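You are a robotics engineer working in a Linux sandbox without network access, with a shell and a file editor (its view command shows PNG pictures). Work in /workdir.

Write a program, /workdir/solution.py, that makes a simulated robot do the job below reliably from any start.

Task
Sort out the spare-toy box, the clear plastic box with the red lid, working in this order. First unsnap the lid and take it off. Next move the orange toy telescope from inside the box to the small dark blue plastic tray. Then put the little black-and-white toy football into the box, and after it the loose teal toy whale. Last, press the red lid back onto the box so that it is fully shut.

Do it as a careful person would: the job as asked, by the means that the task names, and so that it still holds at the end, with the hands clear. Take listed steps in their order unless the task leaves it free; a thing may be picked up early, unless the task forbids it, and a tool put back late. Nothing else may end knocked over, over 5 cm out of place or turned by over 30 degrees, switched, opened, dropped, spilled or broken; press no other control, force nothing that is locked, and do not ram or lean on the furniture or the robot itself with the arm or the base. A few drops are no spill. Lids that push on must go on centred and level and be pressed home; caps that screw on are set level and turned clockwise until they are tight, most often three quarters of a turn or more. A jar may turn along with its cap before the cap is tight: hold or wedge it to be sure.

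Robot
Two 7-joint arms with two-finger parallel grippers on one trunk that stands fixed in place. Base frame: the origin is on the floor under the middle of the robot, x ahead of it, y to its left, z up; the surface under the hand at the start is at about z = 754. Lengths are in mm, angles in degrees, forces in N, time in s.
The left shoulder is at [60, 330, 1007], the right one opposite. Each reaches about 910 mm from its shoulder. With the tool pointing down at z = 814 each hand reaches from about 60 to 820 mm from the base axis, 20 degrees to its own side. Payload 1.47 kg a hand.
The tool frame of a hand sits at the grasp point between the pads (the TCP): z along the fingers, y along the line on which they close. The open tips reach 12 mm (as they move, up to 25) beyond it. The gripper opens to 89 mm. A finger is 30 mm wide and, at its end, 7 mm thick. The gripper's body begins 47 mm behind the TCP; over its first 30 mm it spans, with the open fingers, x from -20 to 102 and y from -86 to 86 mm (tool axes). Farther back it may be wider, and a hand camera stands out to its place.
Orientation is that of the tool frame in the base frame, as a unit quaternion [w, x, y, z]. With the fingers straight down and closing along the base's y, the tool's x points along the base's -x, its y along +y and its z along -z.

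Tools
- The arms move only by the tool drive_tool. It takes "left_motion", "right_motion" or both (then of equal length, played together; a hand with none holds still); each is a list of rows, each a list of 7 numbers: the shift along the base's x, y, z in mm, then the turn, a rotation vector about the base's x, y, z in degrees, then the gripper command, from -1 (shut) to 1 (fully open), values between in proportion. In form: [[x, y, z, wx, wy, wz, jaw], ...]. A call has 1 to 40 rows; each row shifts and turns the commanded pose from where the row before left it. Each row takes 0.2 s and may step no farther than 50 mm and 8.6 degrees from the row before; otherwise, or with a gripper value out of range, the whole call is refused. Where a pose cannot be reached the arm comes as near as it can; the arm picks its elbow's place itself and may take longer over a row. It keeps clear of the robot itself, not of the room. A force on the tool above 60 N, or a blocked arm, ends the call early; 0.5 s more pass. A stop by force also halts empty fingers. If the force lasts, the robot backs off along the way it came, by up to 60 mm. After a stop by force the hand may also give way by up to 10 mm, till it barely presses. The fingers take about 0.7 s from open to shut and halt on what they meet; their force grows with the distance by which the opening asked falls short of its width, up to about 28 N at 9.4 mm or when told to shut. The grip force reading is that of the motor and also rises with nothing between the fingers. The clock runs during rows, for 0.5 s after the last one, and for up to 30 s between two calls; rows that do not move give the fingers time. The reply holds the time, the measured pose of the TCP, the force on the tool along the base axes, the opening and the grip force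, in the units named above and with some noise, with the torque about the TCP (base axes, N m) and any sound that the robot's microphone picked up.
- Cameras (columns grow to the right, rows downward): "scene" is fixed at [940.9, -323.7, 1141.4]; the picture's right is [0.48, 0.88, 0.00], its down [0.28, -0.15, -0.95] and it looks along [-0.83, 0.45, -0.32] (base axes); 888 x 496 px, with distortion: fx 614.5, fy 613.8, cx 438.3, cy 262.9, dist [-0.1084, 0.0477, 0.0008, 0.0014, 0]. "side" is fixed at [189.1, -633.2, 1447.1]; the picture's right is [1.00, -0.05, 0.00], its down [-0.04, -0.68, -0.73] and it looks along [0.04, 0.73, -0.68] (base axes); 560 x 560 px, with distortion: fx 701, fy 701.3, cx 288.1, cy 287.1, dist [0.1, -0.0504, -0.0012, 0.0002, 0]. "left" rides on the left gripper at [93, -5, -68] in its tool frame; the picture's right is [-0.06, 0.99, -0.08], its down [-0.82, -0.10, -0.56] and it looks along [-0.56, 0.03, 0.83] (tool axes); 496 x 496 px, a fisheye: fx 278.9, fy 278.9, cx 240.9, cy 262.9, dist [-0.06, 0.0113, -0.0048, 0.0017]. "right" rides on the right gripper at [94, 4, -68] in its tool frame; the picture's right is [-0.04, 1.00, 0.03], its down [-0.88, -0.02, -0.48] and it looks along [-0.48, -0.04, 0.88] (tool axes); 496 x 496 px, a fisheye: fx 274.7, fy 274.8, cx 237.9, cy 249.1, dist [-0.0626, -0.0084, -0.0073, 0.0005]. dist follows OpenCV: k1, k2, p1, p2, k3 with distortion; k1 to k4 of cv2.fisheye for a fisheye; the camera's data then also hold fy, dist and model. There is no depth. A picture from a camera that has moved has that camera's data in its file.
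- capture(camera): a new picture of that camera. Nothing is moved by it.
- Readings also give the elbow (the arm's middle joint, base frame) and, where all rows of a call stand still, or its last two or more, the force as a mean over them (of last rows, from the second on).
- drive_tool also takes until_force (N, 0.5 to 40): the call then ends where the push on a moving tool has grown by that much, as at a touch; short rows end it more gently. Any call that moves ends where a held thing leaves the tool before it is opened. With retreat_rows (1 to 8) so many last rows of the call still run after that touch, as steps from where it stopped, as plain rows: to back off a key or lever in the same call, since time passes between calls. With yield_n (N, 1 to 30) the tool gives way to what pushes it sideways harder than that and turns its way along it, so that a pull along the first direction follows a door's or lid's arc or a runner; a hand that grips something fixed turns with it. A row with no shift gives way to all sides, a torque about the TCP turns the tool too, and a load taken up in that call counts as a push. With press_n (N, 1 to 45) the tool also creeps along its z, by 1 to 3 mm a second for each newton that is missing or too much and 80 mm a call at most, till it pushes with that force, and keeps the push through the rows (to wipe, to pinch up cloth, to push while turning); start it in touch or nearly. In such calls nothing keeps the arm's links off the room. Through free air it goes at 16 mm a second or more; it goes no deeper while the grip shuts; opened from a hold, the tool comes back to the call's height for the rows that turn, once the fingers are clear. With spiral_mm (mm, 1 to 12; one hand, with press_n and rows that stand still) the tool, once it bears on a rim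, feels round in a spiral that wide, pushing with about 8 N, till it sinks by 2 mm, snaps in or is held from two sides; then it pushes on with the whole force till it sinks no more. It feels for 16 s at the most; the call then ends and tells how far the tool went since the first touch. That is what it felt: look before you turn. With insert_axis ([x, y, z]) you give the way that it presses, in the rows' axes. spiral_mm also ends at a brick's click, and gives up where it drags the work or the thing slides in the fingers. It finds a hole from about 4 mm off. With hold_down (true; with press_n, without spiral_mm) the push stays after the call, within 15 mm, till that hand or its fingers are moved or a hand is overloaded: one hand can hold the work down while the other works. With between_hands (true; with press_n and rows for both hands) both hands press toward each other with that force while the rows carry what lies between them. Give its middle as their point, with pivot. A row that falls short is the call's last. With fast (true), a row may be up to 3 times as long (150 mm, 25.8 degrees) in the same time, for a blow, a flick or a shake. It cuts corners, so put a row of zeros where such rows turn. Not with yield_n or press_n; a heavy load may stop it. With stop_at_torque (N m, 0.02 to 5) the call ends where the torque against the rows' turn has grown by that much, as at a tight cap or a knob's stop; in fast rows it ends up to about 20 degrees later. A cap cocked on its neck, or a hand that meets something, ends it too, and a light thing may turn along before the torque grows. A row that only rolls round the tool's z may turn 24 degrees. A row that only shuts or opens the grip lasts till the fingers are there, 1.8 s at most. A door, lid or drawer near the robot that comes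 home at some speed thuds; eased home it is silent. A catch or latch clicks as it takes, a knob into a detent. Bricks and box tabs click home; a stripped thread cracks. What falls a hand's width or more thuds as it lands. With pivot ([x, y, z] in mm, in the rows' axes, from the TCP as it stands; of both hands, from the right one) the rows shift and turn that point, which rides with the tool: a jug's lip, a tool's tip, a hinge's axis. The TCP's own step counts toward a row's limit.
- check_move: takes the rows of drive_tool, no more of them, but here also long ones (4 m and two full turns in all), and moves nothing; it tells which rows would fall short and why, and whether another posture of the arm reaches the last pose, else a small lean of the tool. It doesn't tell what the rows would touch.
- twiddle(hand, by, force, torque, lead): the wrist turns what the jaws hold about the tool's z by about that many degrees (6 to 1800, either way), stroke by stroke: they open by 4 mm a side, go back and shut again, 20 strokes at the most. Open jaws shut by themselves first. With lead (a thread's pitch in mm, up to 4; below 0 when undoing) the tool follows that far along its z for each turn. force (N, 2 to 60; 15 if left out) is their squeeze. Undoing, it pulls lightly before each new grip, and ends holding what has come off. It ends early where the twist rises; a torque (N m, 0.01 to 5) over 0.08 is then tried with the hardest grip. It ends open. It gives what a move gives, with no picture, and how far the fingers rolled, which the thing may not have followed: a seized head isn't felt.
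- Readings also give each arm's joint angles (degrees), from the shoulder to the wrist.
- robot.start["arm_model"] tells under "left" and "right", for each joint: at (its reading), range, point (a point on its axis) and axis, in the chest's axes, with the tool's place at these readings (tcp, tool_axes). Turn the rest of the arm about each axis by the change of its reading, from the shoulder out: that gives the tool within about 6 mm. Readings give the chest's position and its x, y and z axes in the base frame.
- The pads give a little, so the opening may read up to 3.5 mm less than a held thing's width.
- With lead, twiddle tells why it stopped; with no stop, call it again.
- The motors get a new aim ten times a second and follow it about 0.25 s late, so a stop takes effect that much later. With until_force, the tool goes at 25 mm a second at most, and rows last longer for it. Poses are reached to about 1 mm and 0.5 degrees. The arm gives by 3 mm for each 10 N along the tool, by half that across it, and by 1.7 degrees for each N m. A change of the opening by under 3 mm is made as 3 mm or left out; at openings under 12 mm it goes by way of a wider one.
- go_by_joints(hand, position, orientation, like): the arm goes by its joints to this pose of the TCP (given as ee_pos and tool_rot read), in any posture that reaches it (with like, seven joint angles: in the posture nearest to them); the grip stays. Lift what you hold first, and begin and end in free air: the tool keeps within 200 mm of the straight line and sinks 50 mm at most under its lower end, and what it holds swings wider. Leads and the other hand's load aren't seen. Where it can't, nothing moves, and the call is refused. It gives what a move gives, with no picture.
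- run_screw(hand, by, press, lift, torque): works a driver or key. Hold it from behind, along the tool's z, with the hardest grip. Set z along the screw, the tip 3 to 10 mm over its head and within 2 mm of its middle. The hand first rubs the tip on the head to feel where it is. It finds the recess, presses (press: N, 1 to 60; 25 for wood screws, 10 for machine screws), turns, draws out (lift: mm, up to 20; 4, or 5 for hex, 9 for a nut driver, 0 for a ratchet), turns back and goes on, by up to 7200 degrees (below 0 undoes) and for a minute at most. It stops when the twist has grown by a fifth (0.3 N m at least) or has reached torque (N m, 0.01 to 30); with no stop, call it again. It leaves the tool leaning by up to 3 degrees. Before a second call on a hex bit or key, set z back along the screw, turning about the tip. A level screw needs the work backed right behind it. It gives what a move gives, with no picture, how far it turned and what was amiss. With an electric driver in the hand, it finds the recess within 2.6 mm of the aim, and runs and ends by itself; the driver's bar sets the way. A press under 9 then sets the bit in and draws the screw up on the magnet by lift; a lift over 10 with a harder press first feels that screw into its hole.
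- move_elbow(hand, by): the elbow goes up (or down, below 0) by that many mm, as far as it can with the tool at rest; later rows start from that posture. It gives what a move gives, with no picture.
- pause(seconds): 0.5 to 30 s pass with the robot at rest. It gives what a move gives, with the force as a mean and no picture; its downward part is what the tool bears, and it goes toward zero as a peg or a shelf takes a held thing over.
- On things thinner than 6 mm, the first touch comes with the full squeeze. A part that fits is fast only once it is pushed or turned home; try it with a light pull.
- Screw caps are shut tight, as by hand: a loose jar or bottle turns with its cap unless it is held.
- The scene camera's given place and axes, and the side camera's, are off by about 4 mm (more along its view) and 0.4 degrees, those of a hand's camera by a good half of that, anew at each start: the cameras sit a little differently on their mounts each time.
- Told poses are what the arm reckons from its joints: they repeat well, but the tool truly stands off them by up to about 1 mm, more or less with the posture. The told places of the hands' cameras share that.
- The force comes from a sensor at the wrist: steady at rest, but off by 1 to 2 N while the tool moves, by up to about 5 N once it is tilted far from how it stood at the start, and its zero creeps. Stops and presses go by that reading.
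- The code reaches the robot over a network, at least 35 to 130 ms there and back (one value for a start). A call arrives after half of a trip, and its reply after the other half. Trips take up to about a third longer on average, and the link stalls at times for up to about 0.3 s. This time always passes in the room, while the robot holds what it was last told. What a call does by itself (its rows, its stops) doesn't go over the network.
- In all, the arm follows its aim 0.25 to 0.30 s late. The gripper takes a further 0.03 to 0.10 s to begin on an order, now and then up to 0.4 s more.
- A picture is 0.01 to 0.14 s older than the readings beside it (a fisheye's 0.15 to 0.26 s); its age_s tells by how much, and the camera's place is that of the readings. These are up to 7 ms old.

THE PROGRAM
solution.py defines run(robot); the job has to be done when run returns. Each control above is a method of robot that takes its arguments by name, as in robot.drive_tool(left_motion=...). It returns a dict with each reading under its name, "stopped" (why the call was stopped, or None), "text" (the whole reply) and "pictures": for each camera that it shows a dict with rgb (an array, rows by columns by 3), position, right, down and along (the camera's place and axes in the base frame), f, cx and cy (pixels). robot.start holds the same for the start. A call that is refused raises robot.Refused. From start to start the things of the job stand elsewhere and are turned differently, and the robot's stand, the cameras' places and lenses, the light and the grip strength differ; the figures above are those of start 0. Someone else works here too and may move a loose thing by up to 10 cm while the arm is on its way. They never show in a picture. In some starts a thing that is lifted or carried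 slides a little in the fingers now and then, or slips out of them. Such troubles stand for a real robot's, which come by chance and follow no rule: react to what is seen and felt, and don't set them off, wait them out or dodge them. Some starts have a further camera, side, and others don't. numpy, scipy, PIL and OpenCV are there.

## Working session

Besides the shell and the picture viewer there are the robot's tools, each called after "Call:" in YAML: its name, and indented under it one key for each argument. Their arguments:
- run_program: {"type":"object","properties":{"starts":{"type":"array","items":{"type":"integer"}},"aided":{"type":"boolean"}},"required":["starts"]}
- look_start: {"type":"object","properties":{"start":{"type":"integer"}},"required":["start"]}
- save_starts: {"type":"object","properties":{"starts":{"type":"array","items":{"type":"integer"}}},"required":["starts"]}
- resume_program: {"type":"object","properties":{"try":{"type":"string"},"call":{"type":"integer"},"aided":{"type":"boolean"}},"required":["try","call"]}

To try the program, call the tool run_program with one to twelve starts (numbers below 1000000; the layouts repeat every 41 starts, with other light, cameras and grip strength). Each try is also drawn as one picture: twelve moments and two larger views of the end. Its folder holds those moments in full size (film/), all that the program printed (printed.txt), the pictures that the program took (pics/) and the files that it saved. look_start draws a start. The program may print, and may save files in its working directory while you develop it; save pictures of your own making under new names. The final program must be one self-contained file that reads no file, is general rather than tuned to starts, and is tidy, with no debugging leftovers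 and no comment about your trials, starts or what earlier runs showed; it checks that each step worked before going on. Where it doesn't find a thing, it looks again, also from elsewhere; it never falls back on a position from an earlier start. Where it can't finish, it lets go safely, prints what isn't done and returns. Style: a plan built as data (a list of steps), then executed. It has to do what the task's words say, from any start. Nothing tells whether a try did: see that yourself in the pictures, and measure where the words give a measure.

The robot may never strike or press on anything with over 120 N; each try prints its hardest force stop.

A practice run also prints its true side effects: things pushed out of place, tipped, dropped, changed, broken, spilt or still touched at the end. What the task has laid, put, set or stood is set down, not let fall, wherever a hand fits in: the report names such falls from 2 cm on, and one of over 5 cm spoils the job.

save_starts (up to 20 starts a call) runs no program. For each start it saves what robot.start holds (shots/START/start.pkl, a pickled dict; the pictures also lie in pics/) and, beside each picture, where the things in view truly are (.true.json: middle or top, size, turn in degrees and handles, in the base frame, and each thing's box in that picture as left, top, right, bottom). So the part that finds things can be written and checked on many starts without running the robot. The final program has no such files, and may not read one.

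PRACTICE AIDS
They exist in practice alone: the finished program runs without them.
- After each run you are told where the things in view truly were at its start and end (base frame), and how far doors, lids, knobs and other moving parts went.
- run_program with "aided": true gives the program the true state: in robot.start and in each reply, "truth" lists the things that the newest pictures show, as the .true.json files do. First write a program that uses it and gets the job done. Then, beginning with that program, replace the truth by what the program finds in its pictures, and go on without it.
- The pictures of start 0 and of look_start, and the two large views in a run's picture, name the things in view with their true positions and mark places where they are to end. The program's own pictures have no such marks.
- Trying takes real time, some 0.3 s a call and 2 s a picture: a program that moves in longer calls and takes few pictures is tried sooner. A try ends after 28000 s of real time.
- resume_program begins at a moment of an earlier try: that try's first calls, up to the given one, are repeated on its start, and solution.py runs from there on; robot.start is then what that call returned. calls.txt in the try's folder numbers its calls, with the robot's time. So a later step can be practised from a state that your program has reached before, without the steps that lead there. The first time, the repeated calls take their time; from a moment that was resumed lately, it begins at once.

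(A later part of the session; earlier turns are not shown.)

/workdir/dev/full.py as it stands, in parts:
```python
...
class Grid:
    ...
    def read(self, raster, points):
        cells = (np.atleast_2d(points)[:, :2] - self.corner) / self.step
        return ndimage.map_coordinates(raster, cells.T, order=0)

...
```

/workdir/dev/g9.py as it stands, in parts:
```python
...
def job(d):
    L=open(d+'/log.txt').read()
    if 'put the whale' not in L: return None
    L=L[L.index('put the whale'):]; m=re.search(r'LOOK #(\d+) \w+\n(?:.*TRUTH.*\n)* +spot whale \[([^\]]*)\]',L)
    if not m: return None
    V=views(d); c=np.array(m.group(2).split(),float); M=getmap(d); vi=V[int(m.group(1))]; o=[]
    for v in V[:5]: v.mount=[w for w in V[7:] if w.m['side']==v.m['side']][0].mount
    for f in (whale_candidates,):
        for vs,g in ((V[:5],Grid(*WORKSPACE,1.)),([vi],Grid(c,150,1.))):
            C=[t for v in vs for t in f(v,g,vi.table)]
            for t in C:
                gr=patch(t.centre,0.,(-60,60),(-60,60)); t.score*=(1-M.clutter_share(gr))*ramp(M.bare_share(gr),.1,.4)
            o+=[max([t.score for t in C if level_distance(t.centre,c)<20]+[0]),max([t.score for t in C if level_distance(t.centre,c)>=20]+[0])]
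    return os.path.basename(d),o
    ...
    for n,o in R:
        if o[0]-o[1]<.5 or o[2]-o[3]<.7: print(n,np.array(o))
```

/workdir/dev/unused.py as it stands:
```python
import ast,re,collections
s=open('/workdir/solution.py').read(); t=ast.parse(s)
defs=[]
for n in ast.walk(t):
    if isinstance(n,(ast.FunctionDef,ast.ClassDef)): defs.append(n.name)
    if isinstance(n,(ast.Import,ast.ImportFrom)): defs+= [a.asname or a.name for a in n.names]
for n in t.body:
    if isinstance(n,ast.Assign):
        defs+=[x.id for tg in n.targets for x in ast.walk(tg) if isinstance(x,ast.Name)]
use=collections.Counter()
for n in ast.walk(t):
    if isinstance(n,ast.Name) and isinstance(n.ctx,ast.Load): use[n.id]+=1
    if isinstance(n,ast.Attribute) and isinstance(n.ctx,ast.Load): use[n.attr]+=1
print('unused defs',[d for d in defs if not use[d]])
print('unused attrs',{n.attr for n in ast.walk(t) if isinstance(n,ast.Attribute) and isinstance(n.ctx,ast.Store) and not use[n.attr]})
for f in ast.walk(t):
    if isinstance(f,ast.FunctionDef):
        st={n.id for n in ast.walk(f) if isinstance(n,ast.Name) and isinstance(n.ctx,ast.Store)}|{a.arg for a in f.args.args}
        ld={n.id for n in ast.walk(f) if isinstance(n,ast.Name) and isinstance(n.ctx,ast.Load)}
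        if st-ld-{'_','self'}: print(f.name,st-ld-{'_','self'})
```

```bash
cd /workdir/dev && sed -n 331,700p p4_job.py
```

```text
        return lid.centre[2] < self.table + 35 and np.linalg.norm(lid.tilt) < 10

    def pinch(self, lid, along=0.0):
        """Takes the lid by its rim: one finger in the recess, the other on the skirt."""
        leaning = np.linalg.norm(lid.tilt) > 30
        self.travel(self.left, rim_pose(lid, 20, along), PINCH_OPENING - 5 * leaning)
        leeway = (0.01, 0.01) if self.lid_shut else (0.3, 0.3)
        seen = fit_lid(self.left.look(), lid, leeway)
        if seen.score < 0.55 or np.linalg.norm(seen.centre - lid.centre) > 6:
            raise Setback("the lid is not where it was")
        lid = self.things["lid"] = seen
        if self.lies_aside(lid):    # resting on its tab, it tips toward the finger that presses it
            lid = replace(lid, centre=lid.point(0, 1), tilt=lid.tilt - 3 * direction(lid.heading))
        grip, normal = rim_pose(lid, -LID_RECESS, along), lid.axes[:, 2]
        self.left.move(grip.shifted(12 * normal), step=10.0)
        if abs(self.left.touch_down(grip.tip @ normal, force=2.0, beyond=10.0, up=normal)) > 8:
            raise Setback("the fingers missed the lid's recess")
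        self.left.move(self.left.aim.shifted(-0.7 * normal))
        if abs(self.left.set_jaws(0) - LID_RIM) > 4:
            self.release(self.left)
            raise Setback("the fingers missed the lid's rim")
        self.held[self.left], self.pinch_spot = "lid", along

    def steady_box(self):
        """Brings the box, pinched by its lid, to where the right hand can hold it, and holds it."""
        lid = pinched_lid(self.left.pose, self.pinch_spot)
        self.table = lid.centre[2] - SHUT_HEIGHT
        self.calibrate(0.5)
        box = Thing(at_height(lid.centre, self.table + BOX_HEIGHT), lid.heading, BOX_SIZE)
        self.things["box"] = box
        self.box_home = self.box_home or box
        self.box_held_at = self.holding_place()
        self.slide_box(self.box_held_at)
        self.hold_box()

    def unsnap(self):
        """Pulls up the pinched rim till the lid pops off and no longer tugs at the hand."""
        start = self.left.aim
        for lift in (12, 18, 24):
            self.left.move(start.shifted(lift * UP), step=1.3, until_force=40)
            self.listen()
            if not self.lid_shut or self.left.reading("contact_force")[2] > -1.5:
                self.lid_shut = False
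                return
        self.left.move(start, step=3.0)
        raise Setback("the lid did not come off")

    def listen(self):
        """Keeps track of the lid by its sounds: it pops off and snaps home."""
        for sound in self.sounds:
            self.lid_shut = {"pop": False, "snap": True}.get(sound, self.lid_shut)
        self.sounds.clear()

    def holding_place(self):
        """The nearest place for the box at which the right hand has room to hold it."""
        box = self.things["box"]
        others = ("tray", "whale", "football")
        caution = 12.0 * min(self.attempt, 4)

        def cost(place):
            effort = level_distance(place.centre, box.centre) + 2 * abs(place.heading - box.heading)
            lane = patch(place.centre, place.heading, (-225, -30), (-65, 65), 12.0)
            body = patch(place.centre, place.heading, (-80, 80), (-45, 45), 12.0)
            wrist = [place.point(along) for along in (-285, -320, -345)]
            faults = (self.right.radius(place.centre) - UPRIGHT_REACH + 30,
                      self.right.radius(wrist[1]) - 590 + caution,
                      WRIST_CLEARANCE + caution - min(map(self.left.radius, wrist)),
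                      -25 - place.heading, place.heading - 45)
            return (effort + 10 * np.clip(faults, 0, None).sum()
                    + 10 * self.crowding(np.vstack([lane, body]), others, 6)
                    + 500 * (1 - self.map.bare_share(body)))

        shifts = itertools.product((-105, -75, -50, -30, -15, 0, 15, 30, 60, 100), repeat=2)
        return min((replace(box, centre=box.centre + (*shift, 0), heading=box.heading + swing)
                    for shift in shifts for swing in (-24, -16, -8, 0, 8, 16, 28, 45)), key=cost)

    def slide_box(self, place):
        """Slides the box over the table by the pinched lid."""
        box = self.things["box"]
        if level_distance(place.centre, box.centre) + abs(place.heading - box.heading) > 1:
            goal = rim_pose(place, 0, self.pinch_spot).raised_to(self.left.aim.tip[2])
            stages = [self.left.aim.toward(goal, share) for share in np.linspace(0.1, 1, 10)]
            self.left.move(*stages, step=6.0)
            self.things.update(box=place, lid=pinched_lid(self.left.aim, self.pinch_spot))

    def hold_box(self):
        box, high, low = self.things["box"], self.table + 100, self.table + 15
        beside = holding_pose(box, -90, -160, high)
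        self.travel(self.right, replace(beside, tilt=np.zeros(3)), FULL_OPENING)
        self.held[self.right] = "box"
        self.right.move(beside, holding_pose(box, -88, 0, high), step=30.0)
        self.right.move(holding_pose(box, -88, 0, low), step=5.0, until_force=5)
        self.right.move(holding_pose(box, -35, 0, low), step=5.0, until_force=6)
        if abs(self.right.set_jaws(0) - BOX_SIZE[1] + 10) > 8:
            raise Setback("the right hand has no hold of the box")

    def release_box(self):
        box, high = self.things["box"], self.table + 100
        beside = holding_pose(box, -90, -160, high)
        self.right.set_jaws(FULL_OPENING)
        if self.right.aim.tip[2] < high - 10:
            behind = holding_pose(box, -90, 0, self.right.aim.tip[2] + 3)
            swung = replace(box, centre=behind.tip, heading=box.heading + 12)   # off the left arm
            self.right.move(behind, holding_pose(swung, 0, 0, high), step=20.0)
        self.right.move(beside, replace(beside, tilt=np.zeros(3)))
        del self.held[self.right]

    def lift_lid(self):
        """Lifts the pinched lid past the box's flared rim till its tab is clear, and levels it."""
        start = self.left.aim
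        if start.tip[2] < self.table + BOX_HEIGHT - 15:
            away = heading_of(self.things["lid"].centre - self.things["box"].centre)
            start = start.shifted(10 * direction(away))
        level = max(self.table + SHUT_HEIGHT + 26, start.tip[2])
        self.left.move(start.raised_to(min(start.tip[2] + 15, level)),
                       Pose(at_height(start.tip, level), start.heading), step=12.0)

    def set_lid_aside(self):
        self.lift_lid()
        box, lid = self.things["box"], pinched_lid(self.left.aim, self.pinch_spot)
        lid.heading = box.heading
        lid.centre = at_height(self.free_place("lid", lid, box.point(0, 135)), lid.centre[2])
        self.left.move(rim_pose(lid, -LID_RECESS, self.pinch_spot), step=25.0)
        lid.centre[2] = self.table + LID_HEIGHT + LID_TAB
        self.things["lid"] = lid
        self.left.touch_down(lid.centre[2] - LID_RECESS, beyond=14.0)
        self.release(self.left)

    def shut_box(self):
        if not (self.attempt and self.lid_is_seated()):
            self.put_on_lid()
        self.return_box()
        self.press_lid()

    def put_on_lid(self):
        if not self.lies_aside(self.things["lid"]):
            self.take_off_lid()
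        box = self.locate(self.left, "box", self.overview, PINCH_OPENING)
        seat = Thing(at_height(box.centre, self.table + SHUT_HEIGHT + 1), box.heading, LID_SIZE)
        self.pinch(self.locate_lid())
        self.lift_lid()
        self.left.move(rim_pose(seat, 23), step=35.0)
        self.hook_lid(seat)
        self.things["lid"] = pinched_lid(self.left.aim)
        self.release(self.left)
        if not self.lid_is_seated():
            raise Setback("the lid does not sit on the box")

    def hook_lid(self, seat):
        """Hooks the lid's pinched side over the box, which lines the two up, and swings it down."""
        hand = self.left.pose
        lid = pinched_lid(replace(hand, tilt=hand.tilt + LID_DROOP * direction(seat.heading)))
        seen = fit_lid(self.left.look(), lid, (0.01, 5.0))
        if seen.score < 0.55:
            raise Setback("the lid has shifted in the fingers")
        lid = replace(lid, centre=lid.point((seen.centre - lid.centre) @ lid.axes[:, 0]),
                      tilt=seen.tilt)
        hinge = seat.point(0, BOX_SIZE[1] / 2, -LID_HEIGHT)

        def stage(lean, *offset):
            swing = turn(-lean * seat.axes[:, 0])
            centre = hinge + swing @ (seat.centre - hinge) + seat.axes @ offset
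            carry = swing @ seat.axes @ lid.axes.T
            return Pose.of_tool(centre + carry @ (hand.tcp - lid.centre), carry @ hand.axes)

        self.left.move(stage(8, -3, 6, 24), step=10.0)
        self.left.move(stage(8, -3, 6, 10), stage(8, 0, 6, 8.5), stage(8, 0, 6, 5),
                       stage(8, 0, -3, 5), step=1.8, until_force=4)
        closing = [stage(lean, 0, lean / 8 - 4, 3 + lean / 4) for lean in range(7, -1, -1)]
        sinking = [stage(0, 0, -4, up) for up in range(2, -7, -1)]
        if not self.left.feel(closing + sinking, 3.0):
            raise Setback("the lid missed the box")
        if self.left.pose.tip[2] > stage(0, 0, 0, 4.5).tip[2]:
            raise Setback("the lid caught on the rim of the box")

    def lid_is_seated(self):
        lid = self.locate_lid()
        return (abs(lid.centre[2] - self.table - SHUT_HEIGHT) < 10
                and np.linalg.norm(lid.tilt) < 5 and abs(self.touch_lid()) < 3)

    def touch_lid(self, along=0.0):
        """Puts the shut fingers on the lid; gives how far over its shut height it stands."""
        lid = self.things["lid"]
        spot = at_height(lid.point(along), self.table + SHUT_HEIGHT - LID_RECESS)
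        if np.linalg.norm(self.left.aim.tip - spot) > 5:
            self.travel(self.left, Pose(spot + 22 * UP, lid.heading + 180), 0)
            self.left.touch_down(spot[2] + 1)
        return self.left.pose.tip[2] - spot[2]

    def return_box(self):
        """Slides the box back, if it had to be moved far to be held and its place is free."""
        home, lid = self.box_home, self.things["lid"]
        far = level_distance(lid.centre, home.centre) > 28 or abs(lid.heading - home.heading) > 18
        still_there = level_distance(lid.centre, self.box_held_at.centre) < 30
        footprint = patch(home.centre, home.heading, (-75, 75), (-38, 38))
        if far and still_there and not self.crowding(footprint, ["tray"], 0):
            self.things["box"] = replace(lid, size=BOX_SIZE)
            self.pinch(replace(lid, tilt=np.zeros(3)))
            self.slide_box(home)
            self.release(self.left)
            self.locate_lid()

    def press_lid(self):
        """Presses the lid till it is heard to snap home."""
        for along, force in ((0, 40), (-30, 45), (30, 45), (0, 45)):
            if abs(self.touch_lid(along)) > 3:
                raise Setback("the lid does not sit level")
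            start = self.left.aim
            brace = PRESS_DRIFT * direction(heading_of(self.left.shoulder - start.tip))
            self.left.drive([start.shifted(min(row / 4, 1) * brace) for row in range(1, 11)],
                            press_n=force)
            way_up = [self.left.aim.shifted(up * UP - brace) for up in (12, 45)]
            self.left.drive(self.left.path(way_up, 8.0))
            self.listen()
            if self.lid_shut:
                return
        raise Setback("the lid did not snap home")

    # ---- the toys

    def move_toy(self, name, container):
        if name == "telescope" and not self.attempt:
            box = self.things["box"]
            self.things[name] = replace(box, heading=box.heading + 90)
        for sought in (name, container):
            if sought not in self.things:
                self.search(self.right, sought)
        ends = self.things[name].centre, self.things[container].centre
        reaches = [max(map(arm.radius, ends)) for arm in (self.left, self.right)]
        arm = self.right if reaches[1] < max(reaches[0], UPRIGHT_REACH) else self.left
        self.locate_toy(arm, name)
        if not self.lies_in(name, container):
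            self.put(arm, name, container, overhang=self.pick(arm, name))
        if not self.is_seen_in(arm, name, container):
            raise Setback(f"the {name} is not seen in the {container}")

    def is_seen_in(self, arm, name, container):
        """Looks for a toy in a container; from its ends as well, should glare hide the toy."""
        place = self.locate_container(arm, container)
        found = self.spot(name, [self.view], place.centre, 130)
        for pose in [arm.aim.shifted(shift * direction(place.heading)) for shift in (-45, 45)]:
            if not found:
                arm.move(pose)
                found = self.spot(name, [arm.look()], place.centre, 90, HINT)
        return found and self.lies_in(name, container)

    def locate_toy(self, arm, name):
        def viewpoint(toy):
            return self.peering_pose(arm, toy, self.plan_grip(arm, name)[0].heading)

        toy = self.locate(arm, name, viewpoint, 40.0)
        for container in CONTAINERS:
            if container in self.things and self.things[container].gap(toy.centre) < 80:
                self.spot(container, [self.view], toy.centre, 180)

    def plan_grip(self, arm, name):
        """The pose and the opening that suit a toy best, have room, and have not failed before."""
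        toy = self.things[name]
        options = []
        for (rank, grip), askew in itertools.product(enumerate(GRIPS[name]), HEADINGS):
            pose = Pose(toy.point(grip.along), toy.heading + grip.angle + askew)
            repeats = sum(closeness(level_distance(pose.tip, failed.tip), 0, 8)
                          * closeness(wrap(pose.heading - failed.heading, 180), 0, 15)
                          for failed in self.failed_grips)
            cost = (2 * rank + (wrap(askew, 180) / grip.slack) ** 2 + 8 * repeats
                    + self.awkwardness(arm, pose))
            for margin in TOY_MARGINS:
                opening = grip.width + 2 * margin
                tight = max(9 - self.finger_room(pose, opening, name), 0) ** 2 / 6
                options.append((cost + tight + (TOY_MARGINS[0] - margin) ** 2 / 10, pose, opening))
        return min(options, key=lambda option: option[0])[1:]

    def finger_room(self, pose, opening, toy_name):
        """The least gap between the open fingers and the things round a toy."""
        room = np.inf
        for name, thing in self.things.items():
            back = opening / 2 + (KNUCKLE_THICKNESS if name == "box" else FINGER_THICKNESS)
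            half = FINGER_WIDTH / 2
            gaps = thing.gap(patch(pose.tip, pose.heading, (-half, half), (-back, back)))
            if name in CONTAINERS and self.lies_in(toy_name, name):
                room = min(room, -gaps.max() - 4)
            elif name != toy_name:
                room = min(room, gaps.min())
        return room

    def pick(self, arm, name):
        """Lifts a toy; gives how far its middle stands out ahead of the fingers."""
        floor = self.table + FLOOR_HEIGHT * any(self.lies_in(name, c) for c in CONTAINERS)
        grip, opening = self.plan_grip(arm, name)
        above = arm.over(at_height(grip.tip, self.table + BOX_HEIGHT + 12), grip.heading)
        arm.move(above, opening=opening)
        if arm.touch_down(floor) > 6:
            self.failed_grips.append(grip)
            arm.move(above, step=20.0)
            raise Setback(f"the fingers did not get down beside the {name}")
        arm.move(arm.aim.shifted((TIP_REACH - finger_reach(arm.opening) + TIP_CLEARANCE) * UP))
        if arm.set_jaws(0) < EMPTY_OPENING:
            self.failed_grips.append(grip)
            self.release(arm)
            raise Setback(f"the fingers missed the {name}")
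        self.held[arm] = name
        arm.move(arm.aim.raised_to(self.table + TRAVEL_HEIGHT), step=15.0)
        return (self.things[name].centre - grip.tip) @ direction(grip.heading)

    def put(self, arm, name, container, overhang):
        """Sets a toy down beside the others; it touches early if it has sagged in the fingers."""
        for sag in (7, 12, 16):
            place = self.locate_container(arm, container)
            inmates = [toy for toy in TOYS if toy != name and toy in self.things
                       and self.lies_in(toy, container)]
            for toy in inmates:
                self.spot(toy, [self.view], place.centre, 90)
            play = min(30, 40 - arm.opening / 2) if container == "box" else 0
            spot = min(place.point(-play), place.point(play),
                       key=lambda spot: self.crowding(spot[None], inmates, 60))
            heading = self.heading_in(arm, container)
            tip = at_height(spot - overhang * direction(heading), self.table + BOX_HEIGHT + 12)
            arm.move(arm.over(tip, heading))
            if arm.touch_down(self.table + FLOOR_HEIGHT + TIP_CLEARANCE + 1) < sag:
                self.things[name] = replace(self.things[name], centre=spot)
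                self.release(arm)
                return
            arm.move(arm.aim.raised_to(self.table + TRAVEL_HEIGHT), step=15.0)
        raise Setback(f"there is no room for the {name} in the {container}")

    def set_toy_aside(self, arm, name):
        toy = self.things[name]
        toy.centre = self.free_place(name, replace(toy, size=(70.0, 70.0)), toy.centre)
        heading = self.best_heading(arm, toy.centre, 0.0, 300.0)
        self.travel(arm, arm.over(at_height(toy.centre, self.table + TRAVEL_HEIGHT), heading))
        arm.touch_down(self.table + TIP_CLEARANCE + 1)
        self.release(arm)


# -------------------------------------------------------------------------------------- plan

@dataclass(frozen=True)
class Step:
    title: str
    action: Callable
    arguments: tuple = ()
    attempts: int = 6


PLAN = [
    Step("look over the table", Job.survey, attempts=2),
    Step("unsnap the lid and take it off", Job.take_off_lid, attempts=10),
    Step("move the telescope to the tray", Job.move_toy, ("telescope", "tray")),
    Step("put the football into the box", Job.move_toy, ("football", "box")),
    Step("put the whale into the box", Job.move_toy, ("whale", "box")),
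    Step("press the lid back onto the box", Job.shut_box, attempts=12),
]
FINISH = Step("take the hands clear", Job.withdraw, attempts=3)


def run(robot):
    job = Job(robot)
    undone = list(itertools.dropwhile(job.perform, PLAN))
    if not job.perform(FINISH):
        undone.append(FINISH)
    for step in undone:
        print(f"Not done: {step.title}")
```

```bash
cd /workdir/dev && python3 - <<'E'
s=open('g9.py').read()
s=s.replace("src=open('p2_find.bak').read(); ns=dict(vars(rv)); exec(src[src.index('def whale_cand'):src.index('def football_cand')],ns); old=ns['whale_candidates']\n","")
s=s.replace("for f in (old,whale_candidates):","for f in (whale_candidates,):").replace("o[4]-o[5]<.5 or o[6]-o[7]<.7","o[0]-o[1]<.5 or o[2]-o[3]<.7")
open('g9.py','w').write(s)
E
time python3 g9.py
```

```text
48
[[0.79 0.02 0.84 0.  ]
 [0.79 0.03 0.87 0.  ]
 [0.96 0.15 0.97 0.  ]
 [0.99 0.47 0.99 0.  ]
 [1.   0.56 1.   0.  ]]
022_start18 [0.91 0.43 0.93 0.  ]
022_start52 [0.98 0.56 0.97 0.  ]
029_start51 [0.81 0.52 0.97 0.  ]
030_start51 [0.79 0.5  0.93 0.  ]
real	0m56.441s
user	1m35.143s
sys	0m5.737s
```

```bash
cd /workdir/dev && ./mk clean && python3 unused.py; awk 'length>100' p[1-4]*.py; cp ../solution.py clean_v1.py; grep -n "open(\|pickle\|truth" ../solution.py
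```

```text
1468 full.py
unused defs ['run', '__init__', '__init__', '__init__', '__init__', '__init__']
unused attrs set()
```

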